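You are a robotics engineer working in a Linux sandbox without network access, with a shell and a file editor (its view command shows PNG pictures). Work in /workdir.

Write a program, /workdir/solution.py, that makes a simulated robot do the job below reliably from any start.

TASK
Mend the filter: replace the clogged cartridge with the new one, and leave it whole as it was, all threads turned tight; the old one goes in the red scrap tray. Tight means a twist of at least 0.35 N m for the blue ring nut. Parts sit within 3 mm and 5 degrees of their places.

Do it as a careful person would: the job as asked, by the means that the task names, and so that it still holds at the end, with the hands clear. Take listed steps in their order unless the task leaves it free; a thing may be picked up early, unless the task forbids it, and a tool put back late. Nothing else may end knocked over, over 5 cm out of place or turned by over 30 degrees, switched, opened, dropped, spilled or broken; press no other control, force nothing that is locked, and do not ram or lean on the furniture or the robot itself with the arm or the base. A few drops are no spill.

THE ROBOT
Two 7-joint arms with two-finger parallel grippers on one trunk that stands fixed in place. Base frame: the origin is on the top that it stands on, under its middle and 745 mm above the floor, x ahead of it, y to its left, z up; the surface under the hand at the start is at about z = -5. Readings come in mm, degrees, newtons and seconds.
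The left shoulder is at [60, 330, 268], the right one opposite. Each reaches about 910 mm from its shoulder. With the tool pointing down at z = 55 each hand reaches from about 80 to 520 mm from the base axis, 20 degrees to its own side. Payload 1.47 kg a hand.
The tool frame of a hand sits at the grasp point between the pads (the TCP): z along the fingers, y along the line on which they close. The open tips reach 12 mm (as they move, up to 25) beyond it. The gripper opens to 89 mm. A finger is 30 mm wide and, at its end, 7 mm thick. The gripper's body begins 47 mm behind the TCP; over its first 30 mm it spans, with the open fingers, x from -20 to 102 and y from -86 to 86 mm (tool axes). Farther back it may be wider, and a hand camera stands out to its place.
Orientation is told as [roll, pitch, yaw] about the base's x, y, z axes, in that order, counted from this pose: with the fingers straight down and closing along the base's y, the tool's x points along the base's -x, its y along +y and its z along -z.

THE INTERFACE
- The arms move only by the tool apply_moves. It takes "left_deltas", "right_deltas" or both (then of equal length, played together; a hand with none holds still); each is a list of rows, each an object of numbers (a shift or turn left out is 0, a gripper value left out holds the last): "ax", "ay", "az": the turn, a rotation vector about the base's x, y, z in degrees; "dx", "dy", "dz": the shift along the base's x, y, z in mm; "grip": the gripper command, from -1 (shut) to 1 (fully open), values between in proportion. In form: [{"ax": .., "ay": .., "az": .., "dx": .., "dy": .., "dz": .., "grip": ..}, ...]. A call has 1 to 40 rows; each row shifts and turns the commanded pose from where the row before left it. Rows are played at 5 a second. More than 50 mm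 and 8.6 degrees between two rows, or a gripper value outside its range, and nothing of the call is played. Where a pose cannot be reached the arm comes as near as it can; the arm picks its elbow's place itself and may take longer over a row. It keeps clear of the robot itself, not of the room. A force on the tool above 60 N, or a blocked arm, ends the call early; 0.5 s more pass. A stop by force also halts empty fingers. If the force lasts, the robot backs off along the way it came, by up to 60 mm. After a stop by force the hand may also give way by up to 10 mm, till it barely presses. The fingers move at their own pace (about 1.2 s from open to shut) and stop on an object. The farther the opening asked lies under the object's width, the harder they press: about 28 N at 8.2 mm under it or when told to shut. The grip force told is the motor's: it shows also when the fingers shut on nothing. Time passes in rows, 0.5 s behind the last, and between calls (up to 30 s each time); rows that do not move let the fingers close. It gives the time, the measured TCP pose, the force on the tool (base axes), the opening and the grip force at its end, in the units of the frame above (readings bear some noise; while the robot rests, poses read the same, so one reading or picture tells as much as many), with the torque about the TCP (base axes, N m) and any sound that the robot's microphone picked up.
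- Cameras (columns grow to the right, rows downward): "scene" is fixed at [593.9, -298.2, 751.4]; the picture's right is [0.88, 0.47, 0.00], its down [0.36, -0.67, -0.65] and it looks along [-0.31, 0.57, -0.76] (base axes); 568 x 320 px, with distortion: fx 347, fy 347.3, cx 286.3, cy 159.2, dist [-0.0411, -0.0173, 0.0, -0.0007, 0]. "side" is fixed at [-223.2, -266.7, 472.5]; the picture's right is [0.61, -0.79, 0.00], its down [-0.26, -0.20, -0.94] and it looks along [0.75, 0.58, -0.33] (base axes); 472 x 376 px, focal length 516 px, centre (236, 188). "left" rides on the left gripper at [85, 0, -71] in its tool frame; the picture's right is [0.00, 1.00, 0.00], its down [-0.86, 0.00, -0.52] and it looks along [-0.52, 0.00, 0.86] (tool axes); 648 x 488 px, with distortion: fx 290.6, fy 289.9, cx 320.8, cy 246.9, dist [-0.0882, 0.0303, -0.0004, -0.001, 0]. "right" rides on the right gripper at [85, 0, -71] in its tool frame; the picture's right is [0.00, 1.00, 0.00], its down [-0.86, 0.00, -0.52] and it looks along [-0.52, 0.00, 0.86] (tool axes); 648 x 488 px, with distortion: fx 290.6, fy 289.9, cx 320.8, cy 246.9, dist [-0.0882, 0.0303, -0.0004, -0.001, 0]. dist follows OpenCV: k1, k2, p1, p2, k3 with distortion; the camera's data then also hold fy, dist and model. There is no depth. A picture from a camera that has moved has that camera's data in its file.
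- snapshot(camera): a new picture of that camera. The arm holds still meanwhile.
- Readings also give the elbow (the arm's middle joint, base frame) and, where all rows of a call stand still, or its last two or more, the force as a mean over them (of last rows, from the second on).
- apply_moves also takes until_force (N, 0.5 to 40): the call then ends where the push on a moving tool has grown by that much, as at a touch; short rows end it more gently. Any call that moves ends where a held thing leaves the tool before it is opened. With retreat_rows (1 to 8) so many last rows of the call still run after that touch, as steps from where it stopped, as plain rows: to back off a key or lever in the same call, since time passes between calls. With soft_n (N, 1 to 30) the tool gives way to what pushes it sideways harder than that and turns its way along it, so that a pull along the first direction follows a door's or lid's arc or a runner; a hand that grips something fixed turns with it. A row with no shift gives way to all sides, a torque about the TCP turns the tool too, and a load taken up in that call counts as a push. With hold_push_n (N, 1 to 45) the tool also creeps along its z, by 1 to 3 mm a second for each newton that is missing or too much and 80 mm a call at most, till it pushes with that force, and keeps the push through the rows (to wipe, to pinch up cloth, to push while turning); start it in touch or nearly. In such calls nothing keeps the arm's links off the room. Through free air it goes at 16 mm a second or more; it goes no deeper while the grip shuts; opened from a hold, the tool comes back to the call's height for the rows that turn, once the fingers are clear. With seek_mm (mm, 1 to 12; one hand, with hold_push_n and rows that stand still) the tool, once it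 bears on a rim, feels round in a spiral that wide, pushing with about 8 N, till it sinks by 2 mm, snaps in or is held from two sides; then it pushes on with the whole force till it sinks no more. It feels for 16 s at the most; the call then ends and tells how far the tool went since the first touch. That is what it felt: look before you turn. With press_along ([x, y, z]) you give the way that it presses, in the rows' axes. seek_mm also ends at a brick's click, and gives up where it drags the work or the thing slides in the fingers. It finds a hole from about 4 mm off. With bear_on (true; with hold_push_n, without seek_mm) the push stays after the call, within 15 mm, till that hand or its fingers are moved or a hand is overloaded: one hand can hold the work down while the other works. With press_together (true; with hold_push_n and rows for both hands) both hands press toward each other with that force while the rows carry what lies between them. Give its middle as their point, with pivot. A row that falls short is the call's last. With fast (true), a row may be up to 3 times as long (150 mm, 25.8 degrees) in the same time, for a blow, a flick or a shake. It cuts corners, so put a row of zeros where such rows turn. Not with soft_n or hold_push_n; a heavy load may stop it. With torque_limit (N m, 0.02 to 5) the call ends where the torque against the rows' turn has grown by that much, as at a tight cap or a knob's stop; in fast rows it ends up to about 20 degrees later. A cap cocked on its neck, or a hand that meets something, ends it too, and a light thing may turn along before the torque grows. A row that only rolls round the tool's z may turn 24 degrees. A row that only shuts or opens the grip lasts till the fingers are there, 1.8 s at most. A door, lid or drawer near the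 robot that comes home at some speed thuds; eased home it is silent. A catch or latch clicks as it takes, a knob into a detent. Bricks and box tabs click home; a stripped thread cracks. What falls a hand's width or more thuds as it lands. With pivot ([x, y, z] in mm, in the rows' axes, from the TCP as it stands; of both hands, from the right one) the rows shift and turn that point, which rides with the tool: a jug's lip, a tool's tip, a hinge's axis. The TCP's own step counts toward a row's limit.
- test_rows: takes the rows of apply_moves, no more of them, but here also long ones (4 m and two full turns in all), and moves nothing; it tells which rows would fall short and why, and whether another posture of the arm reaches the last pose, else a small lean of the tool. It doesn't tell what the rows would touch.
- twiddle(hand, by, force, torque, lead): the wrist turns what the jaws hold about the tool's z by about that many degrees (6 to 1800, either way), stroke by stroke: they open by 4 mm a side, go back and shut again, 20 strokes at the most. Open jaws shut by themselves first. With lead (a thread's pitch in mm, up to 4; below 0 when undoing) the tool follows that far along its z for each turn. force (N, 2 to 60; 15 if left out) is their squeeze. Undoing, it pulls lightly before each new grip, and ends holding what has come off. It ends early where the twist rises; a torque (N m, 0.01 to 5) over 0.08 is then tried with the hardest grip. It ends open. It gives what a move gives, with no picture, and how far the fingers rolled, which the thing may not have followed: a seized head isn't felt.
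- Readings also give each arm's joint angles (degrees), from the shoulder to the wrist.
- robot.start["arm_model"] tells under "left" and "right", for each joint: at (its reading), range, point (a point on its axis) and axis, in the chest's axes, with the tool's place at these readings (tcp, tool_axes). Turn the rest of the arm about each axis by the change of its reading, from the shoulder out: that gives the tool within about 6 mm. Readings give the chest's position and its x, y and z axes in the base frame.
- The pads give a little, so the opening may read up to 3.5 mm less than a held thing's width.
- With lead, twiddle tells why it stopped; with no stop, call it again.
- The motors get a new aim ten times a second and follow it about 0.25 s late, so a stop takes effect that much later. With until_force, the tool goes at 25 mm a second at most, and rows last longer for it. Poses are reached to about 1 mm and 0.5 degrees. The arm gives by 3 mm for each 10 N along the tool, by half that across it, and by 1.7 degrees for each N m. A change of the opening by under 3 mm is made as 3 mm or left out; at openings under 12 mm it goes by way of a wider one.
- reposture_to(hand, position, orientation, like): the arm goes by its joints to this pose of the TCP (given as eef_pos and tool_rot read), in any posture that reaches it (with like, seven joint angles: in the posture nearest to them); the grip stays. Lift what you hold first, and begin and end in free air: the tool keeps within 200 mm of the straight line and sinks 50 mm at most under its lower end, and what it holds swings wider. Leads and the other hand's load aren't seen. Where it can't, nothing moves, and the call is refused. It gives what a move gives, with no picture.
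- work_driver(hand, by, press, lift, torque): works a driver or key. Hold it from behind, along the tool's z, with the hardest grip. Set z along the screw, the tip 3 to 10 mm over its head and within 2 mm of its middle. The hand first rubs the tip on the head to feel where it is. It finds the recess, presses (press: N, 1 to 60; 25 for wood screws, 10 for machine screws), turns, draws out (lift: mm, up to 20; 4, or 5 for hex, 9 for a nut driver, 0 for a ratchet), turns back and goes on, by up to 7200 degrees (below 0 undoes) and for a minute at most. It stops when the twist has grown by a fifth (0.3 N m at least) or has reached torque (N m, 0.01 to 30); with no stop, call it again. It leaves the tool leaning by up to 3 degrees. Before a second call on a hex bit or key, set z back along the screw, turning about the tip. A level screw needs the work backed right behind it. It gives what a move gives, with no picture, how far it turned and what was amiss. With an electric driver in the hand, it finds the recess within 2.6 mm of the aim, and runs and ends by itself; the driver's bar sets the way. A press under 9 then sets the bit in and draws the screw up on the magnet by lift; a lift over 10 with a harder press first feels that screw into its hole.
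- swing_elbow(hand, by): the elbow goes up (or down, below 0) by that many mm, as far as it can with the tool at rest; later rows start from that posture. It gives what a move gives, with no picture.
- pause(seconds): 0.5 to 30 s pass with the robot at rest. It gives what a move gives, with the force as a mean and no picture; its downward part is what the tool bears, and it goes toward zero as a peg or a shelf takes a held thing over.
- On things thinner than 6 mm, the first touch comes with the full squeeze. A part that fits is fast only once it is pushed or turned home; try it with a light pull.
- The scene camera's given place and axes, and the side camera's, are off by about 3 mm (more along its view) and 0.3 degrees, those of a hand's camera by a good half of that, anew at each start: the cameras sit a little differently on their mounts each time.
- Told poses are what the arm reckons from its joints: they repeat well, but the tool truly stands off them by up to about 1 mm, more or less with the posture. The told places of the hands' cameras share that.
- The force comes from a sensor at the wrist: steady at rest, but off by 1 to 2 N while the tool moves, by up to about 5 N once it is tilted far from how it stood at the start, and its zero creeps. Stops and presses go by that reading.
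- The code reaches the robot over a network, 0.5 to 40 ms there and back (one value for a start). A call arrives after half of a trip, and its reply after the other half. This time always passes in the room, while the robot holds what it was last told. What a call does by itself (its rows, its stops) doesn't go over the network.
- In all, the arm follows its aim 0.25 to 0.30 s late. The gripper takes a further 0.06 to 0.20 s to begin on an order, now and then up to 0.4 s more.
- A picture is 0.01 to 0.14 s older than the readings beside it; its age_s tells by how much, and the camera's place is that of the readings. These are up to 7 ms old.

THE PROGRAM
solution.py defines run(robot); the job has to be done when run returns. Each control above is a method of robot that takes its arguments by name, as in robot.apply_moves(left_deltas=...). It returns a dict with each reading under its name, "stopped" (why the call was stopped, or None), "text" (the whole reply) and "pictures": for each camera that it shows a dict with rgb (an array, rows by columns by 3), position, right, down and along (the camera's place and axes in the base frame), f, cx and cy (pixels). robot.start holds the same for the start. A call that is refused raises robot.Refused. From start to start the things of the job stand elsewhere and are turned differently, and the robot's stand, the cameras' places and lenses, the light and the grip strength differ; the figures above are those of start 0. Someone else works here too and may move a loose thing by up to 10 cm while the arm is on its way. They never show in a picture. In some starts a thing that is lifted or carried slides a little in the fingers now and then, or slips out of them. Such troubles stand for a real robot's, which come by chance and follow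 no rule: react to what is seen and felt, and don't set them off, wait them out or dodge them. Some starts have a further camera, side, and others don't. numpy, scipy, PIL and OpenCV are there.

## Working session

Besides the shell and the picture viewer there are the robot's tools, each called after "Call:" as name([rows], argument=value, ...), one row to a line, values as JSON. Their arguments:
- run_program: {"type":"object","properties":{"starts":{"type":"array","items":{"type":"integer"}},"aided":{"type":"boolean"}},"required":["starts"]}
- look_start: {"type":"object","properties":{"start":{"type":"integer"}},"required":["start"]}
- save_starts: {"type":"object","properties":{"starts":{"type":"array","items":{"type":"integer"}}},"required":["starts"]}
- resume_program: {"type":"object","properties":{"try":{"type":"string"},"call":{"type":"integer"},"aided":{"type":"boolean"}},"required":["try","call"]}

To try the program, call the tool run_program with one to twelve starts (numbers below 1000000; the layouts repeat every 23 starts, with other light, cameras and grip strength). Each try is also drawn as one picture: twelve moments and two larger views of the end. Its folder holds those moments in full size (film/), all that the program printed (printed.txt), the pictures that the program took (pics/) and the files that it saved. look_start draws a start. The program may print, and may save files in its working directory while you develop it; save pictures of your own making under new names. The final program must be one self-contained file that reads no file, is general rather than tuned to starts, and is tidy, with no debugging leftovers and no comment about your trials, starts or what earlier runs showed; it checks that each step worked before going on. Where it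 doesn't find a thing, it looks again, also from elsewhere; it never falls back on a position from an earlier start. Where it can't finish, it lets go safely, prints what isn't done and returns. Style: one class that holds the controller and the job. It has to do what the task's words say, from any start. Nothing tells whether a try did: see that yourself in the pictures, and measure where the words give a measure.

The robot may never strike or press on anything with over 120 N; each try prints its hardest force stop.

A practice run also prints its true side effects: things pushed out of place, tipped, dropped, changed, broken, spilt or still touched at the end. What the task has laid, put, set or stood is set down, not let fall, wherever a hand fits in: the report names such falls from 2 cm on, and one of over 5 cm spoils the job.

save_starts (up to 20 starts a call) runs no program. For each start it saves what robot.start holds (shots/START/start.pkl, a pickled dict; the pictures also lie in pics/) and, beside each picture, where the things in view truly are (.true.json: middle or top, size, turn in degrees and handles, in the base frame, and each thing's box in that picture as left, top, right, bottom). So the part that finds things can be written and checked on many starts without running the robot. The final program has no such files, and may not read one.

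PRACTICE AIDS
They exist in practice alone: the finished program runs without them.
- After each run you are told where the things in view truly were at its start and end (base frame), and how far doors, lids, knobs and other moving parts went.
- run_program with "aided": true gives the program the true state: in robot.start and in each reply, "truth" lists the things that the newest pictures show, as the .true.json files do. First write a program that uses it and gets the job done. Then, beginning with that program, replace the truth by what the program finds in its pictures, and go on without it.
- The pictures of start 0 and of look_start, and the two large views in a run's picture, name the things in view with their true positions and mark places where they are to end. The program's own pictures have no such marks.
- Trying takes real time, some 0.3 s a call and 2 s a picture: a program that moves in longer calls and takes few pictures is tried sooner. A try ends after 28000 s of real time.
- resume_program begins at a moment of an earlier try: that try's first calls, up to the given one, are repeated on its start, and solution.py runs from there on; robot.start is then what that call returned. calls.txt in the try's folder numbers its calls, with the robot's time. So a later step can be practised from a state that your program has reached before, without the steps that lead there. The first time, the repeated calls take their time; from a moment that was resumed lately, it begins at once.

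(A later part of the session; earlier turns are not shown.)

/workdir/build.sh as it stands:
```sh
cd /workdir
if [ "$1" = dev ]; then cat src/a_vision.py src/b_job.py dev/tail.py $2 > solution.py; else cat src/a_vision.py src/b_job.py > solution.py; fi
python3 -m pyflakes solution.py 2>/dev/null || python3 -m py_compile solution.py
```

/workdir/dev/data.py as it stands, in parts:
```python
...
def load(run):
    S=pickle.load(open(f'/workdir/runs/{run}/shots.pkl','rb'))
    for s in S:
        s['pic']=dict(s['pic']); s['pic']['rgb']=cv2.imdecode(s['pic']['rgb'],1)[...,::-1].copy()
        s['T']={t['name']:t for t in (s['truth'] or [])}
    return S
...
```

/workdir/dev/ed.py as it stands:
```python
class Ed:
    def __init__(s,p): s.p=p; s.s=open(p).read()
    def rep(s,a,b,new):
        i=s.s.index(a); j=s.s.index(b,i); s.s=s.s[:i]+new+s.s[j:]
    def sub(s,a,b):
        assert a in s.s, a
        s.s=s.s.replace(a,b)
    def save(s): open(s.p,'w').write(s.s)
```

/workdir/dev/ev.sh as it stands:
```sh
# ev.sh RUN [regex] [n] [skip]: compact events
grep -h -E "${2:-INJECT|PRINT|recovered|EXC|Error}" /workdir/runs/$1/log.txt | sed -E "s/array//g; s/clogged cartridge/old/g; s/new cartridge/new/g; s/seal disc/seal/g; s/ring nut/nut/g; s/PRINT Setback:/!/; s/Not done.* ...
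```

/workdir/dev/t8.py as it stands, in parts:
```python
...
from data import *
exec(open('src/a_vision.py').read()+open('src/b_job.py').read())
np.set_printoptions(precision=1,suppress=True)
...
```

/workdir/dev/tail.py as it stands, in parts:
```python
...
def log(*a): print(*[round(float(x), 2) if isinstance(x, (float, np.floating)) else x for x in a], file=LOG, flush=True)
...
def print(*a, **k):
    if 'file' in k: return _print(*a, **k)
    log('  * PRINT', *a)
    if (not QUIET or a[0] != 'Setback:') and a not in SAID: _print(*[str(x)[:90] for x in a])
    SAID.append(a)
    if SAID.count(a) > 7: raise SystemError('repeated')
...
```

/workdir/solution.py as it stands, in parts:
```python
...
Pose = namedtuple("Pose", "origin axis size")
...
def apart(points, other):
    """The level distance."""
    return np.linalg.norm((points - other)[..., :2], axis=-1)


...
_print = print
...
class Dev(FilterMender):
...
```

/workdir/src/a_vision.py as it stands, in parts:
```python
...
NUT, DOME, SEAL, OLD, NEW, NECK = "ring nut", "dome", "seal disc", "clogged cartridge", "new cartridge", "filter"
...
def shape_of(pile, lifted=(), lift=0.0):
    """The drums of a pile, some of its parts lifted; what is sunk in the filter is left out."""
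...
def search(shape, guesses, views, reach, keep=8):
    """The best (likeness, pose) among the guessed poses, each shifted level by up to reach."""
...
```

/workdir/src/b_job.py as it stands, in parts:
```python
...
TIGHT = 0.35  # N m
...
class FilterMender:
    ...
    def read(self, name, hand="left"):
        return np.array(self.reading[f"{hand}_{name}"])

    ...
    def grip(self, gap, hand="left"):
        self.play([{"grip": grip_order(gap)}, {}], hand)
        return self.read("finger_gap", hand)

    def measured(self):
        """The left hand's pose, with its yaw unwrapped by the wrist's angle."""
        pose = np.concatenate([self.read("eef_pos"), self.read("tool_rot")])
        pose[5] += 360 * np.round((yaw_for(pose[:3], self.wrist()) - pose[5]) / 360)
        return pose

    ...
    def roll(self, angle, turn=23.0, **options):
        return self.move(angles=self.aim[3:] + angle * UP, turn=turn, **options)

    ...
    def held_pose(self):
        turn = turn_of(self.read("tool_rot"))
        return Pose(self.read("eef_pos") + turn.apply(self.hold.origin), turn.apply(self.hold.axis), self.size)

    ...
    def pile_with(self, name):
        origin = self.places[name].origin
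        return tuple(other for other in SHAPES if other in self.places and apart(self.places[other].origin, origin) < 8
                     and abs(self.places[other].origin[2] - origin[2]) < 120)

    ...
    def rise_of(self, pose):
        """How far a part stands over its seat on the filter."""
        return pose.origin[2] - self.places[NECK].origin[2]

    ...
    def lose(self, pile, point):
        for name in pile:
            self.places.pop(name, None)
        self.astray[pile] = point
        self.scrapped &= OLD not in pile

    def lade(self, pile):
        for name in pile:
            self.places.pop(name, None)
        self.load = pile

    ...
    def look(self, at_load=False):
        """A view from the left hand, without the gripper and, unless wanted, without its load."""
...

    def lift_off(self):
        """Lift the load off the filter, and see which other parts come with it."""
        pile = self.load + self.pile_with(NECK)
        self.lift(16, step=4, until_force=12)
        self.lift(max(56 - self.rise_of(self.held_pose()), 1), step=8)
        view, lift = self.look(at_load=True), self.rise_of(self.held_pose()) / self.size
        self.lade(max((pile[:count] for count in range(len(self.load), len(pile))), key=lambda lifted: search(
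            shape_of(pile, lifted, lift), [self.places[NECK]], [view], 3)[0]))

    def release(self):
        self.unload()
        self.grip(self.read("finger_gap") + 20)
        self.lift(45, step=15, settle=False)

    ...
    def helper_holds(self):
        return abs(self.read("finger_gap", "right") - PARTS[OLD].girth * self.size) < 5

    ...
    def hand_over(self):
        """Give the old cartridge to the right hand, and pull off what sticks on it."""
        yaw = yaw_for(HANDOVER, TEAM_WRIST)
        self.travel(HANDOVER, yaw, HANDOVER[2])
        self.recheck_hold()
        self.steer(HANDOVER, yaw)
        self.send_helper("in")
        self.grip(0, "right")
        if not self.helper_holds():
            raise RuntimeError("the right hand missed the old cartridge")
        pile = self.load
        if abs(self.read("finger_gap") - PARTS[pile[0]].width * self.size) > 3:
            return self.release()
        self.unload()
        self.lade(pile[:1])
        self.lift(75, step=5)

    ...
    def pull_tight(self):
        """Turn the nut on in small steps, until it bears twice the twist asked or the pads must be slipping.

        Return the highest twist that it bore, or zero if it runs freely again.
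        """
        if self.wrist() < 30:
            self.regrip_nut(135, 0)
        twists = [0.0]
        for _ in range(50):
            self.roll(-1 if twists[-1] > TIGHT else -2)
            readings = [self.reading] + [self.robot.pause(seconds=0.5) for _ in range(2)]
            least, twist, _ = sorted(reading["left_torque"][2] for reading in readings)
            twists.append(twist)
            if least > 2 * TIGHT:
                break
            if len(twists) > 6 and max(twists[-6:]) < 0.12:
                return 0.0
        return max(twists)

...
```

```bash
cd /workdir && cat > /tmp/e.py <<'EOF'
exec(open('dev/ed.py').read())
e=Ed('src/b_job.py')
e.rep('    def lift_off(self):','    def release(self):','''    def raise_load(self):
        """Raise the load over the filter, and see which parts have come up."""
        pile = self.load + self.pile_with(NECK)
        self.lift(16, step=4, until_force=12)
        self.lift(max(56 - self.rise_of(self.held_pose()), 1), step=8)
        view, lift = self.look(at_load=True), self.rise_of(self.held_pose()) / self.size
        return max((pile[:count] for count in range(len(self.load), len(pile))), key=lambda lifted: search(
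            shape_of(pile, lifted, lift), [self.places[NECK]], [view], 3)[0])

    def lift_off(self):
        """Lift the load off the filter, with the parts that stick to it."""
        lifted = self.raise_load()
        if lifted[:2] == (DOME, SEAL):  # the dome is no push fit: what only clings to it may sink back onto its seat
            self.lift(17 * self.size - self.rise_of(self.held_pose()), step=5, until_force=8)
            self.reading = self.robot.pause(seconds=15)
            lifted = self.raise_load()
        self.lade(lifted)

''')
e.sub('''        self.grip(0, "right")
        if not self.helper_holds():
            raise RuntimeError("the right hand missed the old cartridge")
        pile = self.load
''','''        pile = self.load
        if self.grip(0, "right") < 8:
            self.load = pile[:1]
            self.lose(pile[1:], self.places[NECK].origin)
        if not self.helper_holds():
            raise RuntimeError("the right hand missed the old cartridge")
''')
e.save()
EOF
python3 /tmp/e.py; cat dev/tw.py; python3 dev/tw.py 040_start63 040_start52 040_start65 040_start59 040_start53 040_start48 040_start46 040_start45 040_start38 038_start34 038_start37 038_start41 038_start28 038_start31 038_start39 | cut -c1-420
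```

```text
import sys,re,glob,numpy as np
for r in sys.argv[1:]:
  for f in sorted(glob.glob(f'runs/{r}/log.txt')):
    out=[]; buf=[]
    for l in open(f):
        m=re.match(r'#(\d+) (\S*tighten\S*) l .* T (\S+)',l)
        if not m: continue
        if m[2].endswith('pull_tight/roll') or m[2].endswith('pull_tight'):
            buf.append(float(m[3]))
            if len(buf)==3: out.append('%d'%(100*np.median(buf))+('~' if np.ptp(buf)>.15 else '')); buf=[]
        elif m[2].endswith('tighten'): out.append('STOP' if 'stopped' in l else '>')
    print(f[5:16],' '.join(out[:75]))
040_start63 > > > > > STOP 23 21 43~ 28~ 49~ 28~ 59 70~ 56~ 57~ 64~ 76~ 72~ 78~ 54~ 56~ 57~ 63~ 53~ 64~ 50~ 55~ 48 48~ 40 45~ 31~ 33 19~ 8 16~ -10~ 5 37~ 52~ 56~ 36~ 21~ 53~ 23~ 39~ 26~ 30~ 26~ 10 33~ 3~ 2~ 10~ 6~
040_start52 > > > > > > STOP 12 15 20 26~ 36 35 26~ 26 27 19 4 5 27 47~ 47 33~ 37~ 52~ 39~ 53~ 48~ 60~ 61~ 52~ 40~ 47 50 37~ 40~ 28~ 47~ 42~ 36~ 31~ 38 28~ 18~ 17~ -11 -3~ -14~ 30~ 61 56~ 74~ 60~ 51~ 60~ 59~ 44~
040_start65 > > > > > STOP 20 22 28~ 36~ 35 39~ 60~ 67 49 73
040_start59 > > > > > > STOP 24~ 2~ -10~ 9~ 7~ -1~ 22~ 15~ 40 35~ 60~ 52 51~ 53~ 55~ 42~ 43~ 48~ 46~ 52~ 53 55~ 40~ 50~ 50~ 55~ 73~ 56~ 54~ 66~ 76 82~
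040_start53 > > > > > > > STOP 18 23 14~ 39~ 48~ 54~ 69~ 52~ 55~ 78~ 87~ 61~ 68~ 64 84~ 79~ 68~ 67~ 77 80~ 89
040_start48 > > > > > STOP 0 1 2 2 -1 0 STOP -3 2 -5 -1 0 25 67 78
040_start46 > > > > > STOP 20 21 24 26 27 27 1 2 1 2 23 73
040_start45 > > > > > > > STOP 23~ 28~ 15~ 36 16~ 62~ 56~ 71~ 60~ 68~ 69~ 69~ 55~ 51 68~ 62~ 59 66 53~ 57~ 47 62 62 59 49~ 49 52 49 56 55 56 35~ 40 48 38 35~ 28 52~ 46~ 65~ 70~ 80~ 82~
040_start38 > > > > > > > STOP 25 22~ 44~ 39~ 35~ 63~ 67~ 56~ 79
038_start34 > > > > > > > STOP 18 18 22 23 -1 2 3 3 4 10 STOP 27 35 47 55~ 52~ 63~ 71~ 83~ 83~
038_start37 > > > > > STOP 30 33 33 4 3 3 3 4 3 STOP 2 70 163
038_start41 > > > > > > STOP 20 13 24 27 28 -2 2 1 2 2 2 STOP 2 2 63 153
038_start28 > > > > > STOP 19 24 40~ 40 28 24 21 13~ 12 41~ 28~ 42~ 44 74
038_start31 > > > > > STOP 30 30 31 31 44 37 34 22 15 12 38 70 79
038_start39 > > > > > STOP 60 107
```

```bash
cd /workdir && ls runs/040_start63 runs/023_start35; cat > dev/nut.py <<'EOF'
import sys,pickle,glob,numpy as np
for r in sys.argv[1:]:
  for d in sorted(glob.glob(f'runs/{r}')):
    S=pickle.load(open(d+'/shots.pkl','rb'))
    rows=[]
    for s in S:
        T={t['name']:t for t in s['truth'] or []}
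        if 'blue ring nut' in T and 'limescale filter' in T:
            n,f=T['blue ring nut'],T['limescale filter']
            rows.append((s['n'],s['tag'],(n['yaw']-f['yaw']+180)%360-180,n['foot_top_z'][0]-f['foot_top_z'][1],f['yaw']))
    print(d[5:], 'start rel %.1f z %.2f'%rows[0][2:4], '| end rel %.1f z %.2f'%rows[-1][2:4], 'filter turned %.1f'%(rows[-1][4]-rows[0][4]), rows[-1][1][:30])
EOF
python3 dev/nut.py '038_*' '040_*'
```

```text
runs/023_start35:
calls.txt
film
film.png
pics
printed.txt
solution.py

runs/040_start63:
calls.txt
film
film.png
log.txt
pics
printed.txt
shots.pkl
solution.py
038_start28 start rel 0.0 z -9.00 | end rel -137.0 z -9.00 filter turned 0.0 assemble/check_scrap
038_start31 start rel 0.0 z -9.00 | end rel -154.0 z -9.00 filter turned -1.0 assemble/check_scrap
038_start34 start rel 0.0 z -8.00 | end rel -158.0 z -8.00 filter turned -3.0 assemble/check_scrap
038_start37 start rel 0.0 z -9.00 | end rel 125.0 z -9.00 filter turned -7.0 assemble/check_scrap
038_start38 start rel 0.0 z -8.00 | end rel 171.0 z -9.00 filter turned 314.0 assemble/check_scrap
038_start39 start rel 0.0 z -9.00 | end rel -180.0 z -9.00 filter turned -2.0 assemble/check_scrap
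038_start41 start rel 0.0 z -9.00 | end rel 5.0 z -9.00 filter turned -5.0 assemble/check_scrap
038_start45 start rel 0.0 z -9.00 | end rel 158.0 z -9.00 filter turned 166.0 assemble/check_scrap
040_start38 start rel 0.0 z -8.00 | end rel 174.0 z -9.00 filter turned -1.0 assemble/check_scrap
040_start45 start rel 0.0 z -9.00 | end rel -165.0 z -9.00 filter turned -9.0 assemble/check_scrap
040_start46 start rel 0.0 z -9.00 | end rel -139.0 z -9.00 filter turned 0.0 assemble/check_scrap
040_start48 start rel 0.0 z -9.00 | end rel -176.0 z -9.00 filter turned -1.0 assemble/check_scrap
040_start52 start rel 0.0 z -8.00 | end rel -61.0 z -9.00 filter turned 1.0 assemble/check_scrap
040_start53 start rel 0.0 z -9.00 | end rel -124.0 z -9.00 filter turned -1.0 assemble/check_scrap
040_start58 start rel 0.0 z -9.00 | end rel 57.0 z -114.00 filter turned 0.0 deliver/hand_over/recheck_hold
040_start59 start rel 0.0 z -9.00 | end rel -176.0 z -9.00 filter turned 0.0 assemble/check_scrap
040_start63 start rel 0.0 z -8.00 | end rel -83.0 z -9.00 filter turned -4.0 assemble/check_scrap
040_start65 start rel 0.0 z -8.00 | end rel -96.0 z -9.00 filter turned -1.0 assemble/check_scrap
```

```bash
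cd /workdir && cat > /tmp/e.py <<'EOF'
exec(open('dev/ed.py').read())
e=Ed('src/b_job.py')
e.sub('''until it bears twice the twist asked or the pads must be slipping.''','''until it bears twice the twist asked or, once the pads must be slipping, a third more.''')
e.sub('''        for _ in range(50):
            self.roll(-1 if''','''        for count in range(75):
            self.roll(-1 if''')
e.sub('''            if least > 2 * TIGHT:
''','''            if least > 2 * TIGHT or count >= 50 and twist > 4 / 3 * TIGHT:
''')
e.save()
EOF
python3 /tmp/e.py; ./build.sh dev
```

```text
(no output)
```

Call:
run_program(starts=[58,37,63,52], aided=true)

```text
start 58: the program ran to its end; ended at 758 s after 431 calls; force stops 0; side effects: none; picture: runs/042_start58/film.png
truly, at the start (base frame, mm): new cartridge middle [211.0, 96.0, 53.0], turned -154.0 degrees; white filter dome middle [362.0, 193.0, 129.0], turned -146.0 degrees; blue ring nut middle [362.0, 193.0, 111.0], turned -146.0 degrees; clogged cartridge middle [362.0, 193.0, 82.0], turned -146.0 degrees; filter scrap top [483.0, 359.0, 0.0], turned -159.0 degrees; limescale filter leaflet middle [443.0, 27.0, 129.0], turned -146.0 degrees; red scrap tray middle [483.0, 359.0, 10.0], turned -159.0 degrees; limescale filter middle [362.0, 193.0, 53.0], turned -146.0 degrees; spares tray middle [211.0, 96.0, 4.0], turned -154.0 degrees
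truly, at the end (base frame, mm): new cartridge middle [359.0, 191.0, 82.0], turned -125.0 degrees; white filter dome middle [357.0, 191.0, 129.0], turned -149.0 degrees; blue ring nut middle [358.0, 192.0, 111.0], turned -159.0 degrees; clogged cartridge middle [481.0, 363.0, 53.0], turned -117.0 degrees; filter scrap top [483.0, 359.0, 0.0], turned -159.0 degrees; red scrap tray middle [483.0, 359.0, 10.0], turned -159.0 degrees; limescale filter middle [358.0, 192.0, 53.0], turned -149.0 degrees; limescale filter leaflet middle [443.0, 27.0, 129.0], turned -146.0 degrees; teal beach shorts middle [813.0, 279.0, 30.0], its own corners (two of the hem, then the upper outer ends) [[796.0, 322.0, -2.0], [694.0, 242.0, -2.0], [754.0, 156.0, 2.0], [890.0, 219.0, -1.0]], the middle of its top edge [762.0, 219.0, -2.0], 18% lying open
truly, parts that move: teal welcome box front wall turns from 90 (shut) to 0 (open) degrees: -0 at the start, -0 to -0 on the way, -0 at the end; teal welcome box left front ear turns from 90 (shut) to 0 (open) degrees: -0 at the start, -0 to -0 on the way, -0 at the end; teal welcome box wall top turns from 90 (shut) to 0 (open) degrees: -0 at the start, -0 to -0 on the way, -0 at the end; teal welcome box inner wall turns from 90 (shut) to 0 (open) degrees: -0 at the start, -0 to -0 on the way, -0 at the end
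The filter is mended.

start 37: the program ran to its end; ended at 752 s after 416 calls; force stops 0; side effects: none; picture: runs/042_start37/film.png
truly, at the start (base frame, mm): new cartridge middle [280.0, 47.0, 46.0], turned -121.0 degrees; white filter dome middle [434.0, 124.0, 119.0], turned -148.0 degrees; blue ring nut middle [434.0, 124.0, 102.0], turned -148.0 degrees; clogged cartridge middle [434.0, 124.0, 74.0], turned -148.0 degrees; filter scrap top [537.0, 282.0, -4.0], turned -136.0 degrees; limescale filter leaflet middle [548.0, -27.0, 124.0], turned -149.0 degrees; limescale filter middle [434.0, 124.0, 46.0], turned -148.0 degrees; red scrap tray middle [537.0, 282.0, 7.0], turned -136.0 degrees; spares tray middle [280.0, 47.0, -1.0], turned -121.0 degrees
truly, at the end (base frame, mm): new cartridge middle [435.0, 123.0, 75.0], turned -100.0 degrees; white filter dome middle [435.0, 123.0, 119.0], turned -150.0 degrees; blue ring nut middle [434.0, 123.0, 102.0], turned -91.0 degrees; clogged cartridge middle [537.0, 281.0, 46.0], turned -129.0 degrees; filter scrap top [537.0, 282.0, -4.0], turned -136.0 degrees; red scrap tray middle [537.0, 282.0, 7.0], turned -136.0 degrees; limescale filter middle [434.0, 123.0, 46.0], turned -150.0 degrees; limescale filter leaflet middle [548.0, -27.0, 124.0], turned -149.0 degrees; yellow t-shirt middle [249.0, -221.0, 27.0], its own corners (two of the hem, then the upper outer ends) [[210.0, -150.0, -7.0], [265.0, -205.0, -7.0], [174.0, -287.0, -7.0], [278.0, -131.0, -6.0]], the middle of its top edge [253.0, -327.0, -7.0], 17% lying open; teal beach shorts middle [888.0, 191.0, 25.0], its own corners (two of the hem, then the upper outer ends) [[873.0, 235.0, -7.0], [768.0, 159.0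, -7.0], [824.0, 71.0, -3.0], [963.0, 128.0, -6.0]], the middle of its top edge [835.0, 134.0, -7.0], 18% lying open
The filter is mended.

start 63: the program ran to its end; ended at 839 s after 538 calls; force stops 0; side effects: none; picture: runs/042_start63/film.png
truly, at the start (base frame, mm): new cartridge middle [255.0, -79.0, 54.0], turned -115.0 degrees; white filter dome middle [380.0, 43.0, 129.0], turned -127.0 degrees; blue ring nut middle [380.0, 43.0, 112.0], turned -127.0 degrees; clogged cartridge middle [380.0, 43.0, 82.0], turned -127.0 degrees; filter scrap top [446.0, 261.0, 2.0], turned -146.0 degrees; red scrap tray middle [446.0, 261.0, 13.0], turned -146.0 degrees; limescale filter leaflet middle [542.0, -31.0, 131.0], turned -129.0 degrees; limescale filter middle [380.0, 43.0, 54.0], turned -127.0 degrees; spares tray middle [255.0, -79.0, 6.0], turned -115.0 degrees
truly, at the end (base frame, mm): new cartridge middle [379.0, 32.0, 82.0], turned -108.0 degrees; white filter dome middle [379.0, 31.0, 129.0], turned -141.0 degrees; blue ring nut middle [379.0, 31.0, 112.0], turned -140.0 degrees; clogged cartridge middle [447.0, 264.0, 54.0], turned -96.0 degrees; filter scrap top [446.0, 261.0, 2.0], turned -146.0 degrees; red scrap tray middle [446.0, 261.0, 13.0], turned -146.0 degrees; limescale filter middle [379.0, 31.0, 54.0], turned -142.0 degrees; limescale filter leaflet middle [542.0, -31.0, 131.0], turned -129.0 degrees; yellow t-shirt middle [329.0, -345.0, 33.0], its own corners (two of the hem, then the upper outer ends) [[268.0, -293.0, 0.0], [339.0, -324.0, -1.0], [283.0, -434.0, -1.0], [325.0, -251.0, 1.0]], the middle of its top edge [371.0, -443.0, 0.0], 17% lying open; teal beach shorts middle [780.0, 267.0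, 32.0], its own corners (two of the hem, then the upper outer ends) [[750.0, 303.0, 0.0], [679.0, 195.0, -1.0], [763.0, 132.0, 4.0], [873.0, 235.0, 0.0]], the middle of its top edge [751.0, 195.0, 0.0], 18% lying open
The filter is mended.

start 52: the program ran to its end; ended at 944 s after 587 calls; force stops 0; side effects: none; picture: runs/042_start52/film.png
truly, at the start (base frame, mm): new cartridge middle [416.0, 35.0, 57.0], turned -77.0 degrees; white filter dome middle [422.0, 214.0, 136.0], turned -89.0 degrees; blue ring nut middle [422.0, 214.0, 118.0], turned -89.0 degrees; clogged cartridge middle [422.0, 214.0, 87.0], turned -89.0 degrees; filter scrap top [361.0, 412.0, 2.0], turned -98.0 degrees; red scrap tray middle [361.0, 412.0, 14.0], turned -98.0 degrees; limescale filter leaflet middle [600.0, 259.0, 131.0], turned -89.0 degrees; teal beach shorts middle [595.0, 639.0, 32.0], its own corners (two of the hem, then the upper outer ends) [[550.0, 648.0, -1.0], [562.0, 519.0, -1.0], [666.0, 523.0, 4.0], [688.0, 671.0, 0.0]], the middle of its top edge [618.0, 564.0, -1.0], 18% lying open; spares tray middle [416.0, 35.0, 6.0], turned -77.0 degrees; limescale filter middle [422.0, 214.0, 57.0], turned -89.0 degrees
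truly, at the end (base frame, mm): new cartridge middle [423.0, 215.0, 87.0], turned -67.0 degrees; white filter dome middle [424.0, 215.0, 136.0], turned -125.0 degrees; blue ring nut middle [423.0, 216.0, 118.0], turned -162.0 degrees; clogged cartridge middle [359.0, 413.0, 57.0], turned -57.0 degrees; filter scrap top [361.0, 412.0, 2.0], turned -98.0 degrees; red scrap tray middle [361.0, 412.0, 14.0], turned -98.0 degrees; limescale filter middle [423.0, 216.0, 57.0], turned -89.0 degrees; limescale filter leaflet middle [600.0, 259.0, 131.0], turned -89.0 degrees; teal beach shorts middle [595.0, 639.0, 32.0], its own corners (two of the hem, then the upper outer ends) [[550.0, 648.0, -1.0], [562.0, 519.0, -1.0], [666.0, 523.0, 4.0], [688.0, 671.0, 0.0]], the middle of its top edge [618.0, 564.0, -1.0], 18% lying open
The filter is mended.
```

```bash
cd /workdir; for s in 58 37 63 52; do echo "-- $s"; bash dev/ev.sh 042_start$s 'PRINT|true limescale filter \[|borne|tighten [0-9]' 14; done; python3 dev/tw.py '042_*' | cut -c1-420; grep -n "raise_load\|lift_off" runs/042_start58/log.txt runs/042_start37/log.txt | cut -c1-170
```

```text
-- 58
true limescale filter [362 193 -4 110 -146 0]
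true limescale filter [359 196 -4 110 -146 0]
true limescale filter [358 196 -4 110 -146 0]
tighten 5.27
borne 0.87
true limescale filter [358 192 -4 110 -149 0]
PRINT The filter is mended.
-- 37
true limescale filter [434 124 -8 101 -148 0]
tighten 5.45
borne 0.92
true limescale filter [434 123 -8 101 -150 0]
PRINT The filter is mended.
-- 63
true limescale filter [380 43 -2 110 -127 0]
tighten 4.32
borne 0.74
true limescale filter [379 31 -2 110 -142 0]
PRINT The filter is mended.
-- 52
true limescale filter [422 214 -2 116 -89 0]
tighten 6.44
borne 0.0
borne 0.66
true limescale filter [423 216 -2 116 -89 0]
PRINT The filter is mended.
042_start37 > > > > > > STOP 22 27 34 22 44~ 20~ 19~ 53~ 61 64~ 75 77~ 92
042_start52 > > > > > > STOP 2 0 0 2 2 6 STOP 42~ 45 40 41 34 56~ 38 39~ 48~ 40~ 40~ 26~ 44~ 42 25~ 31~ 39 20~ 34~ -2~ 24 -5~ 5 36~ 40~ 42~ 51 51~ 37~ 66~ 56~ 51~ 63~ 60~ 54 56~ 57 51 50 51 56~ 27~ 38~ 17~ 35 5~ 2~ 4~ -5~ -6~ 20 41~ 64~
042_start58 > > > > > > STOP 10~ -6~ 0~ 54~ 59~ 28~ 18~ 77~ 62~ 81~ 77 71~ 87~
042_start63 > > > > STOP 62 67 62 64 56 53 53 53 50 49 51 46 49 45 43 40 40 38 36 36 31 33 30 21 19 19 28 47 63 70 65 71 67 74 68 70 68 66 62 59~ 60 70 69~ 62 65 67 57 59 56 51 45 49
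runs/042_start58/log.txt:103:#94 take/lift_off/raise_load/lift l t180 [359.8, 195.9, 161.5] [0.3, -0.2, 65.7] F [0.3, -0.2, -0.4] T -0.01 gap 31.6 j357 -14 -7 -84
runs/042_start58/log.txt:104:#95 take/lift_off/raise_load/lift l t183 [359.4, 196.0, 202.9] [0.2, -0.2, 65.7] F [-0.0, -0.0, -0.2] T 0.0 gap 31.6 j357 -15 -8 -83
runs/042_start58/log.txt:130:#118 take/lift_off/raise_load/lift l t215 [359.6, 195.9, 155.8] [-0.2, -0.2, 66.0] F [-0.2, 0.2, -0.3] T 0.0 gap 22.4 j357 -7 -4 -87
runs/042_start58/log.txt:131:#119 take/lift_off/raise_load/lift l t217 [359.5, 196.0, 196.4] [-0.2, -0.2, 66.0] F [-0.4, 0.1, -0.2] T -0.01 gap 22.4 j357 -6 -4 -87
runs/042_start37/log.txt:93:#87 take/lift_off/raise_load/lift l t165 [433.8, 123.2, 151.5] [-0.2, -0.1, 61.6] F [0.4, -0.1, -0.2] T 0.0 gap 30.2 j357 2 0 -90
runs/042_start37/log.txt:94:#88 take/lift_off/raise_load/lift l t167 [434.3, 122.9, 190.6] [0.2, 0.0, 61.6] F [0.4, -0.2, -0.2] T 0.0 gap 30.2 j357 2 0 -90
runs/042_start37/log.txt:118:#111 take/lift_off/raise_load/lift l t202 [434.2, 124.2, 147.2] [0.0, -0.1, 61.4] F [0.3, -0.1, -0.4] T 0.0 gap 21.6 j357 8 0 -90
runs/042_start37/log.txt:119:#112 take/lift_off/raise_load/lift l t204 [434.0, 124.0, 186.9] [0.0, -0.1, 61.4] F [0.3, -0.2, -0.5] T 0.0 gap 21.6 j357 8 1 -90
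```

```bash
cd /workdir && grep "tighten" runs/042_start63/log.txt | grep -v "pull_tight l" | tail -90 | sed -E 's/assemble\/tighten\/?//; s/j357.*(heard|stopped)/\1/; s/j357.*//; s/, /,/g' | cut -c1-150
```

```text
#328 tighten/grasp/close_on/grip l t572 [380.5,44.5,133.8] [0.2,0.1,-116.4] F [-0.1,-0.2,0.0] T 0.0 gap 50.5 
#329 tighten/regrip_nut/grip l t573 [380.5,44.4,133.3] [0.2,0.1,-116.4] F [-0.4,0.1,0.2] T 0.0 gap 63.5 
#330 tighten/regrip_nut/roll l t574 [380.7,44.7,133.6] [0.3,0.1,-86.2] F [-0.4,0.0,0.2] T 0.0 gap 63.5 
#331 tighten/regrip_nut l t575 [380.0,43.7,126.8] [0.3,0.1,-86.5] F [-0.5,0.0,-0.2] T 0.0 gap 63.5 
#332 tighten/regrip_nut/grip l t576 [380.2,43.7,126.9] [0.1,-0.1,-86.5] F [-0.2,0.0,0.1] T -0.01 gap 50.5 
#333 tighten/bear_down l t577 [380.2,43.7,126.9] [0.2,-0.1,-86.5] F [-1.3,0.4,5.2] T 0.02 gap 50.5 
#334 tighten l t583 [380.1,43.6,125.9] [0.0,-0.1,93.6] F [0.2,-0.5,3.0] T 0.03 gap 50.5 
#335 tighten/regrip_nut/grip l t584 [379.4,44.6,123.9] [0.0,-0.1,93.6] F [-0.3,-0.1,0.7] T 0.0 gap 63.5 
#336 tighten/regrip_nut/roll l t586 [379.3,44.7,123.9] [0.0,0.0,-86.2] F [-0.2,0.0,-0.4] T 0.0 gap 63.5 
#337 tighten/regrip_nut l t587 [379.9,43.6,127.3] [0.1,0.0,-86.5] F [-0.6,-0.2,-0.2] T 0.0 gap 63.5 
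#338 tighten/regrip_nut/grip l t588 [380.4,43.6,127.6] [0.1,0.0,-86.5] F [-0.1,-0.1,-0.3] T 0.01 gap 50.5 
#339 tighten/bear_down l t590 [380.4,43.7,127.6] [0.3,-0.1,-86.4] F [-0.8,1.7,6.6] T -0.01 gap 50.5 
#340 tighten l t595 [380.4,44.1,126.6] [0.2,0.1,93.4] F [0.4,0.3,4.3] T 0.03 gap 50.5 
#341 tighten/regrip_nut/grip l t597 [380.4,44.1,126.7] [0.2,0.1,93.3] F [-0.4,-0.1,-0.1] T 0.0 gap 63.5 
#342 tighten/regrip_nut/roll l t599 [379.0,44.8,124.3] [0.2,0.1,-86.6] F [-0.6,-0.3,0.0] T 0.0 gap 63.5 
#343 tighten/regrip_nut l t600 [380.4,44.4,126.8] [0.3,0.1,-86.5] F [-0.6,-0.1,0.1] T -0.01 gap 63.5 
#344 tighten/regrip_nut/grip l t601 [380.2,44.1,127.2] [0.2,0.1,-86.5] F [-0.8,-0.3,0.1] T 0.0 gap 50.5 
#345 tighten/bear_down l t602 [380.2,44.1,127.2] [0.3,0.1,-86.5] F [-0.1,0.7,4.9] T -0.02 gap 50.5 
#346 tighten l t608 [380.4,43.5,126.1] [0.2,0.1,93.3] F [0.6,0.9,4.5] T 0.02 gap 50.5 
#347 tighten/regrip_nut/grip l t610 [380.4,43.6,126.2] [0.2,0.1,93.3] F [-0.3,-0.0,0.1] T -0.01 gap 63.5 
#348 tighten/regrip_nut/roll l t612 [379.2,44.5,123.5] [0.3,0.0,-86.4] F [-0.3,-0.1,0.0] T 0.0 gap 63.5 
#349 tighten/regrip_nut l t613 [380.7,43.6,127.2] [0.3,0.0,-86.6] F [-0.4,-0.2,-0.2] T 0.0 gap 63.5 
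#350 tighten/regrip_nut/grip l t615 [380.4,44.0,127.3] [0.2,0.1,-86.5] F [-0.3,-0.1,0.0] T 0.0 gap 50.5 
#351 tighten/bear_down l t616 [380.3,44.0,127.3] [0.3,0.0,-86.5] F [0.3,0.9,4.8] T -0.01 gap 50.5 
#352 tighten l t622 [380.5,44.1,126.4] [0.2,0.1,93.5] F [2.2,-0.2,2.8] T 0.03 gap 50.5 
#353 tighten/regrip_nut/grip l t623 [379.0,44.4,124.4] [0.1,0.1,93.0] F [0.0,-0.2,0.4] T 0.0 gap 63.5 
#354 tighten/regrip_nut/roll l t625 [379.2,44.2,124.4] [0.2,0.1,-86.6] F [-0.4,0.0,0.0] T 0.0 gap 63.5 
#355 tighten/regrip_nut l t626 [380.3,44.3,126.6] [0.2,0.1,-86.7] F [-0.5,-0.1,0.0] T -0.01 gap 63.5 
#356 tighten/regrip_nut/grip l t627 [380.3,44.3,127.0] [0.3,0.1,-86.7] F [-0.5,-0.1,-0.1] T 0.0 gap 50.5 
#357 tighten/bear_down l t628 [380.3,44.3,127.0] [0.4,0.0,-86.6] F [0.1,0.9,4.6] T 0.0 gap 50.5 
#358 tighten l t634 [380.6,43.7,126.0] [0.0,0.0,95.6] F [0.6,-3.2,1.3] T -0.1 gap 49.9 stopped in row 25 (left hand): the torque grew by the amount as
#359 tighten/pull_tight/pull_tight/regrip_nut/grip l t635 [380.6,43.6,126.1] [0.0,0.0,95.6] F [-0.4,-0.0,-0.2] T 0.0 gap 63.2 
#360 tighten/pull_tight/pull_tight/regrip_nut/roll l t637 [381.1,43.2,125.9] [0.1,0.1,-83.9] F [-0.2,0.2,0.0] T 0.0 gap 63.2 
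#361 tighten/pull_tight/pull_tight/regrip_nut l t638 [380.1,44.6,127.3] [0.1,0.1,-84.1] F [-0.4,0.0,0.2] T 0.0 gap 63.2 
#362 tighten/pull_tight/pull_tight/regrip_nut/grip l t640 [380.3,44.6,127.4] [0.2,0.1,-84.1] F [0.2,0.0,0.1] T 0.0 gap 49.9 
#363 tighten/pull_tight/pull_tight/roll l t641 [380.5,43.8,127.2] [0.2,0.0,-85.0] F [0.9,-1.4,0.0] T 0.65 gap 49.9 
#366 tighten/pull_tight/pull_tight/roll l t644 [380.6,43.5,127.2] [0.4,-0.2,-85.9] F [0.2,-2.2,0.0] T 0.72 gap 49.9 
#369 tighten/pull_tight/pull_tight/roll l t647 [380.7,43.7,127.3] [0.4,-0.1,-86.8] F [1.3,-2.9,-0.1] T 0.72 gap 50.5 
#372 tighten/pull_tight/pull_tight/roll l t650 [380.8,43.9,127.4] [0.3,0.0,-88.1] F [0.2,-1.3,0.1] T 0.69 gap 50.5 
#375 tighten/pull_tight/pull_tight/roll l t653 [380.9,43.7,127.4] [0.3,0.0,-89.0] F [3.3,-2.1,0.0] T 0.63 gap 50.5 
#378 tighten/pull_tight/pull_tight/roll l t656 [380.9,43.7,127.4] [0.4,-0.1,-90.1] F [3.5,-2.1,-0.2] T 0.59 gap 50.5 
#381 tighten/pull_tight/pull_tight/roll l t659 [381.4,43.8,127.5] [0.4,0.1,-91.2] F [3.4,-1.7,-0.2] T 0.58 gap 50.8 
#384 tighten/pull_tight/pull_tight/roll l t663 [381.4,43.7,127.5] [0.4,-0.3,-92.1] F [3.5,-2.0,-0.2] T 0.56 gap 50.8 
#387 tighten/pull_tight/pull_tight/roll l t666 [381.6,43.8,127.5] [0.1,-0.1,-93.1] F [3.6,-2.0,-0.3] T 0.55 gap 50.8 
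#390 tighten/pull_tight/pull_tight/roll l t669 [381.7,43.9,127.4] [0.1,-0.2,-94.0] F [3.5,-2.0,-0.2] T 0.54 gap 50.8 
#393 tighten/pull_tight/pull_tight/roll l t672 [381.8,44.2,127.4] [0.2,-0.3,-95.2] F [3.8,-1.7,-0.1] T 0.54 gap 50.8 
#396 tighten/pull_tight/pull_tight/roll l t675 [381.9,44.3,127.4] [0.1,-0.2,-96.3] F [3.6,-1.9,-0.2] T 0.51 gap 51.3 
#399 tighten/pull_tight/pull_tight/roll l t678 [381.8,44.1,127.2] [0.2,-0.3,-97.1] F [3.7,-1.9,-0.2] T 0.51 gap 51.3 
#402 tighten/pull_tight/pull_tight/roll l t681 [381.7,44.2,127.2] [0.3,-0.2,-98.1] F [5.4,-1.1,-0.2] T 0.49 gap 51.3 
#405 tighten/pull_tight/pull_tight/roll l t685 [381.9,44.3,127.2] [0.3,-0.1,-99.3] F [5.4,-0.9,-0.1] T 0.47 gap 51.3 
#408 tighten/pull_tight/pull_tight/roll l t688 [381.8,44.4,127.2] [0.3,-0.2,-100.2] F [5.4,-0.8,-0.1] T 0.46 gap 51.3 
#411 tighten/pull_tight/pull_tight/roll l t691 [382.2,44.2,127.0] [0.2,-0.1,-101.4] F [5.3,-0.9,-0.1] T 0.45 gap 51.3 
#414 tighten/pull_tight/pull_tight/roll l t694 [382.2,44.3,127.0] [0.1,-0.2,-102.2] F [5.4,-1.1,-0.1] T 0.43 gap 51.3 
#417 tighten/pull_tight/pull_tight/roll l t697 [382.3,44.5,127.0] [0.2,-0.1,-103.5] F [5.6,-1.0,-0.1] T 0.41 gap 51.3 
#420 tighten/pull_tight/pull_tight/roll l t700 [382.3,44.6,126.9] [0.1,-0.1,-104.4] F [5.8,-1.1,-0.2] T 0.41 gap 51.3 
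#423 tighten/pull_tight/pull_tight/roll l t703 [382.7,44.1,126.8] [0.0,0.0,-105.3] F [5.6,-0.4,-0.1] T 0.36 gap 51.3 
#426 tighten/pull_tight/pull_tight/roll l t706 [382.7,44.6,126.9] [0.4,0.1,-107.5] F [6.6,-0.5,-0.1] T 0.37 gap 50.8 
#429 tighten/pull_tight/pull_tight/roll l t710 [382.8,44.6,127.0] [0.5,0.1,-109.3] F [7.3,-0.1,-0.1] T 0.34 gap 50.8 
#432 tighten/pull_tight/pull_tight/roll l t713 [382.9,44.3,127.2] [0.5,0.2,-111.6] F [7.3,-0.4,-0.2] T 0.21 gap 50.5 
#435 tighten/pull_tight/pull_tight/roll l t716 [383.2,43.9,127.2] [0.4,0.3,-113.8] F [7.6,-0.6,-0.2] T 0.21 gap 49.9 
#438 tighten/pull_tight/pull_tight/roll l t719 [383.2,43.6,127.2] [0.5,0.0,-115.5] F [7.3,-0.8,-0.3] T 0.19 gap 49.9 
#441 tighten/pull_tight/pull_tight/roll l t722 [383.1,44.1,127.7] [0.6,0.3,-117.2] F [7.9,-1.0,-0.2] T 0.34 gap 49.6 
#444 tighten/pull_tight/pull_tight/roll l t725 [383.2,43.3,127.6] [0.6,0.1,-118.9] F [7.4,-2.4,0.0] T 0.52 gap 49.3 
#447 tighten/pull_tight/pull_tight/roll l t728 [383.3,43.1,127.7] [0.5,0.1,-119.9] F [6.2,-3.3,0.1] T 0.63 gap 49.6 
#450 tighten/pull_tight/pull_tight/roll l t732 [383.0,43.0,127.9] [0.8,0.0,-120.9] F [5.9,-3.9,0.1] T 0.73 gap 49.6 
#453 tighten/pull_tight/pull_tight/roll l t735 [383.4,42.6,128.0] [0.7,0.0,-121.8] F [6.2,-3.7,-0.1] T 0.73 gap 49.6 
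#456 tighten/pull_tight/pull_tight/roll l t738 [383.0,42.9,128.3] [1.0,0.1,-122.9] F [6.8,-4.0,-0.1] T 0.76 gap 49.6 
#459 tighten/pull_tight/pull_tight/roll l t741 [383.2,42.8,128.2] [0.8,0.0,-123.8] F [7.3,-4.5,-0.1] T 0.73 gap 49.9 
#462 tighten/pull_tight/pull_tight/roll l t744 [383.0,42.9,128.4] [1.2,0.0,-124.8] F [6.8,-4.4,-0.2] T 0.78 gap 49.9 
#465 tighten/pull_tight/pull_tight/roll l t747 [383.3,42.7,128.3] [1.1,0.0,-125.6] F [7.4,-4.8,0.0] T 0.74 gap 49.9 
#468 tighten/pull_tight/pull_tight/roll l t750 [383.8,42.4,128.2] [1.0,-0.1,-126.9] F [7.3,-4.9,-0.1] T 0.76 gap 50.5 
#471 tighten/pull_tight/pull_tight/roll l t753 [383.8,42.5,128.4] [1.2,0.1,-127.8] F [7.3,-5.0,-0.1] T 0.74 gap 50.5 
#474 tighten/pull_tight/pull_tight/roll l t756 [383.6,42.1,128.4] [1.0,0.1,-128.7] F [7.3,-4.4,-0.3] T 0.71 gap 50.5 
#477 tighten/pull_tight/pull_tight/roll l t760 [383.4,42.3,128.7] [1.2,0.0,-130.0] F [8.0,-3.6,-0.2] T 0.66 gap 50.5 
#480 tighten/pull_tight/pull_tight/roll l t763 [383.6,42.2,128.8] [1.0,0.0,-130.9] F [7.5,-4.4,-0.2] T 0.74 gap 50.8 
#483 tighten/pull_tight/pull_tight/roll l t766 [383.6,42.2,128.9] [1.0,0.4,-131.8] F [8.3,-4.2,-0.1] T 0.62 gap 50.8 
#486 tighten/pull_tight/pull_tight/roll l t769 [383.9,42.4,128.9] [1.0,0.3,-132.9] F [7.1,-3.9,-0.1] T 0.7 gap 50.8 
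#489 tighten/pull_tight/pull_tight/roll l t772 [383.9,42.5,129.1] [1.2,0.3,-133.7] F [8.8,-4.1,-0.2] T 0.73 gap 50.8 
#492 tighten/pull_tight/pull_tight/roll l t775 [384.0,42.3,129.1] [1.1,0.4,-134.8] F [8.8,-4.1,0.1] T 0.68 gap 51.3 
#495 tighten/pull_tight/pull_tight/roll l t778 [384.0,42.2,129.2] [1.2,0.4,-135.7] F [8.8,-4.2,0.0] T 0.68 gap 51.3 
#498 tighten/pull_tight/pull_tight/roll l t782 [383.8,42.3,129.3] [1.3,0.4,-136.8] F [8.9,-4.3,-1.4] T 0.68 gap 51.3 
#501 tighten/pull_tight/pull_tight/roll l t785 [383.7,42.2,129.4] [1.4,0.4,-138.1] F [8.0,-5.1,-1.4] T 0.64 gap 51.3 
#504 tighten/pull_tight/pull_tight/roll l t788 [384.0,42.4,129.4] [1.4,0.4,-139.2] F [7.9,-4.9,-1.5] T 0.62 gap 51.3 
#507 tighten/pull_tight/pull_tight/roll l t791 [383.8,42.2,129.5] [1.5,0.4,-139.9] F [8.6,-4.5,-1.8] T 0.6 gap 51.3 
#510 tighten/pull_tight/pull_tight/roll l t794 [384.1,42.0,129.5] [1.3,0.5,-141.3] F [8.8,-4.8,-2.0] T 0.51 gap 51.3 
#513 tighten/pull_tight/pull_tight/roll l t797 [383.9,41.6,129.4] [1.3,0.5,-142.3] F [7.6,-5.4,-1.6] T 0.45 gap 51.3 
#516 tighten/pull_tight/pull_tight/roll l t800 [383.9,41.4,129.4] [1.3,0.4,-143.5] F [7.3,-5.8,-1.6] T 0.49 gap 51.3 
#519 tighten/bear_down l t804 [385.2,40.1,128.7] [0.8,0.4,-143.8] F [5.7,-4.6,-0.1] T 0.35 gap 51.3 
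#520 tighten/grip l t806 [385.9,39.3,128.2] [0.5,0.5,-143.7] F [0.7,-0.9,-0.7] T -0.01 gap 67.3 
#521 tighten/lift l t808 [381.5,42.7,187.3] [0.2,0.1,-144.3] F [-0.4,-0.2,-0.1] T -0.01 gap 67.3 
```

```bash
cd /workdir && cat > dev/tw2.py <<'EOF'
import sys,re,glob,numpy as np
for r in sys.argv[1:]:
  for f in sorted(glob.glob(f'runs/{r}/log.txt')):
    out=[]; buf=[]; p0=None
    for l in open(f):
        m=re.match(r'#(\d+) (\S*tighten\S*) l t\d+ (\[.*?\]) (\[.*?\]) F (\[.*?\]) T (\S+) gap (\S+)',l)
        if not m: continue
        p=np.array(eval(m[3]))
        if m[2].endswith('pull_tight/roll') or m[2].endswith('pull_tight'):
            buf.append(float(m[6]))
            if len(buf)==3: out.append((np.median(buf),np.linalg.norm((p-p0)[:2]),np.linalg.norm(eval(m[5])[:2]),float(m[7]))); buf=[]
        else:
            if out and m[2].endswith('tighten'): out=[]
            if not out: p0=p
    if out: print(f[5:16],len(out),' '.join('%d/%.1f/%.0f/%.1f'%(100*a,b,c,g-out[0][3]) for a,b,c,g in out[::-1][::4][::-1]))
EOF
python3 dev/tw2.py '040_*' '042_*' '038_start[23][148]' | cut -c1-300; sed -n '/#521/,$p' runs/042_start63/log.txt | head -12 | cut -c1-170;  grep steady_filter runs/042_start63/log.txt | tail -4 | cut -c1-260
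```

```text
040_start38 9 25/0.2/1/0.0 35/0.1/2/0.0 79/0.0/3/0.3
040_start45 43 15/0.1/1/0.0 56/0.4/3/0.0 69/0.8/3/0.0 68/0.7/5/0.0 53/0.8/5/0.2 62/0.9/5/0.0 52/1.3/6/0.0 56/1.7/6/0.0 38/2.7/6/-1.0 46/2.9/8/-1.7 82/2.6/8/-1.2
040_start46 12 26/0.1/3/0.0 2/0.1/4/0.0 73/0.4/5/0.0
040_start48 8 -1/0.3/4/0.0 78/1.5/1/-0.6
040_start52 50 15/0.1/3/0.0 35/0.1/3/0.0 19/0.6/0/-0.8 47/0.8/0/-1.6 52/0.5/1/-1.2 60/0.8/2/-0.8 47/0.4/1/-0.4 28/0.6/1/0.0 31/0.8/0/0.0 17/0.6/1/-0.4 30/0.8/1/-1.6 60/1.0/0/-1.2 44/1.0/1/-0.8
040_start53 21 18/0.0/0/0.0 48/0.1/1/0.0 55/0.3/2/0.0 68/0.1/1/0.0 68/0.2/1/0.4 89/0.2/2/0.7
040_start59 32 9/0.6/4/-0.5 15/0.4/5/-1.2 52/0.4/4/-1.0 42/0.3/4/-1.0 52/0.4/4/-0.5 50/0.5/3/0.0 56/0.4/1/0.2 82/0.4/3/0.2
040_start63 50 21/0.0/1/0.0 28/0.8/4/0.0 57/1.3/5/0.0 78/1.2/6/0.3 63/1.0/6/0.9 55/1.3/6/1.2 45/1.3/4/1.7 8/1.1/3/1.2 37/0.6/5/0.0 21/1.9/6/0.0 26/1.6/5/1.2 33/0.9/5/1.7 6/0.7/3/0.9
040_start65 10 22/0.1/3/0.0 39/0.4/1/0.0 73/0.7/4/0.0
042_start37 13 22/0.0/1/0.0 44/0.0/1/0.0 61/0.6/4/0.0 92/0.9/5/0.0
042_start52 53 42/0.0/0/0.0 34/0.2/1/0.0 48/1.1/1/0.4 44/1.4/3/0.8 39/1.0/3/0.8 24/1.1/2/0.0 40/0.7/1/-0.8 37/1.3/3/-0.4 63/1.0/3/0.0 57/0.6/4/0.4 56/0.5/1/0.8 35/0.6/3/0.8 -5/0.7/1/0.0 64/0.8/2/-0.8
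042_start58 13 10/0.4/1/0.0 59/1.0/4/0.0 62/1.8/7/0.3 87/1.6/7/0.3
042_start63 52 64/0.9/1/0.6 53/1.4/4/0.9 46/1.6/4/1.4 40/1.4/5/1.4 36/1.9/6/1.4 21/2.5/7/0.6 47/3.2/8/-0.6 71/3.2/8/-0.3 70/4.3/9/0.6 59/4.1/9/0.9 62/4.5/10/0.9 59/4.4/9/1.4 49/4.8/9/1.4
038_start28 14 24/0.1/1/0.0 24/0.3/0/-0.4 41/0.5/1/-1.6 74/0.9/3/-1.6
038_start31 13 30/0.1/0/0.0 44/0.2/0/0.0 15/0.5/1/-1.0 79/0.7/1/-1.0
038_start34 9 27/0.0/1/0.0 52/1.2/2/0.0 83/1.6/5/0.0
038_start38 28 9/1.4/2/-0.3 0/0.7/4/-0.3 8/0.9/4/-0.3 18/0.5/1/-0.3 36/0.9/4/-0.3 39/0.3/2/-0.3 85/1.2/4/-0.3
#521 assemble/tighten/tighten/lift l t808 [381.5, 42.7, 187.3] [0.2, 0.1, -144.3] F [-0.4, -0.2, -0.1] T -0.01 gap 67.3 j357 13 1 77
== load () mounted [('ring', 0.0), ('dome', -0.1), ('seal', -0.5), ('new ', -1.4)] astray []
#522 dismiss_helper/travel l t809 [381.9, 42.8, 179.0] [0.3, 0.2, -116.5] F [-0.3, -0.0, -0.2] T -0.01 gap 67.3 j357 14 1 104
#523 dismiss_helper r t811 [307.0, 19.9, 55.1] [-0.2, -32.1, 14.4] F [-0.7, 1.3, -0.5] T -0.06 gap 0.0 j357 -32 -80 -61
#524 dismiss_helper/move_helper r t815 [219.2, -101.5, 405.4] [-0.2, -32.0, 14.4] F [0.1, 0.7, -0.5] T 0.0 gap 0.0 j357 -7 -37 -106
#525 dismiss_helper/rest_helper/reposture r t821 [260.1, -419.9, 419.5] [0.1, 0.1, 29.9] F [0.3, 0.4, 0.0] T 0.02 gap 0.0 j357 1 1 124
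#526 dismiss_helper/grip r t823 [260.2, -419.8, 419.5] [0.0, 0.1, 29.9] F [0.2, 0.3, 0.1] T 0.03 gap 88.7 j357 1 1 124
== load () mounted [('ring', 0.0), ('dome', -0.1), ('seal', -0.5), ('new ', -1.4)] astray []
#527 assemble/locate/views_of/travel l t824 [379.9, 44.1, 189.9] [0.2, 0.2, -131.4] F [-0.4, -0.1, -0.0] T -0.01 gap 88.7 j357 14 1 89
      true new cartridge [379, 32, 30, 135, -108, 0]
      true white filter dome [379, 31, 114, 144, -141, 0]
      true blue ring nut [379, 31, 102, 122, -140, 0]
#313 assemble/tighten/tighten/steady_filter/reposture r t534 [224.9, -98.1, 355.7] [0.1, -31.9, 29.5] F [-0.6, 1.3, -0.6] T -0.08 gap 88.4 j357 -13 -40 -119
#314 assemble/tighten/tighten/steady_filter/grip r t536 [225.1, -98.1, 355.7] [0.1, -31.9, 29.5] F [-0.6, 1.1, -0.7] T -0.06 gap 0.0 j357 -13 -40 -119
#316 assemble/tighten/tighten/steady_filter r t551 [308.6, 22.4, 38.9] [-0.1, -32.2, 14.5] F [-0.5, 0.7, 0.1] T -0.04 gap 0.0 j357 -34 -84 -55 stopped in row 24 (right hand): the force on the tool changed by as much as was asked; the commanded pose now 
#317 assemble/tighten/tighten/steady_filter r t554 [308.5, 22.3, 38.8] [0.4, -32.5, 14.1] F [-3.6, -6.2, 29.6] T -0.02 gap 0.0 j357 -34 -86 -53
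```

```bash
cd /workdir && cat > /tmp/e.py <<'EOF'
exec(open('dev/ed.py').read())
e=Ed('src/b_job.py')
e.sub('''until it bears twice the twist asked or, once the pads must be slipping, a third more.''','''until it bears twice the twist asked, or a third more if the pads or the filter slip.''')
e.sub('''        twists = [0.0]
''','''        twists, centre = [0.0], self.read("eef_pos")
''')
e.sub('''            if least > 2 * TIGHT or count >= 50 and twist > 4 / 3 * TIGHT:
''','''            slipping = count >= 50 or apart(self.read("eef_pos"), centre) > 3
            if least > 2 * TIGHT or slipping and twist > 4 / 3 * TIGHT:
''')
e.save()
EOF
python3 /tmp/e.py
cat > dev/x7.py <<'EOF'


def mend(s):
    S = [q for q in pickle.load(open('/workdir/runs/040_start58/shots.pkl', 'rb')) if q['n'] == 96][0]
    s.mount, s.size, s.table, s.load, s.hold = S['mount'], S['size'], S['table'], S['load'], Pose(*S['hold'])
    s.places = {k: Pose(*v) for k, v in S['places'].items()}
    s.aim = s.measured()
    s.lift_off()
    _print(s.load, s.pile_with(NECK))
Dev.mend = mend
EOF
./build.sh dev dev/x7.py; python3 - <<'EOF'
import pickle
S=pickle.load(open('/workdir/runs/040_start58/shots.pkl','rb'))
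q=[q for q in S if q['n']==96][0]
print(q['load'], list(q['places']))
import numpy as np
src=open('/workdir/solution.py').read()
d={k:q[k] for k in ('mount','size','table','load','hold','places')}
np.set_printoptions(precision=6)
src=src.replace("[q for q in pickle.load(open('/workdir/runs/040_start58/shots.pkl', 'rb')) if q['n'] == 96][0]", repr(d).replace('array(','np.array(').replace('\n',' '))
open('/workdir/solution.py','w').write(src)
EOF
python3 -m py_compile solution.py
```

```text
('dome',) ['seal disc', 'clogged cartridge', 'filter', 'new cartridge', 'ring nut']
```

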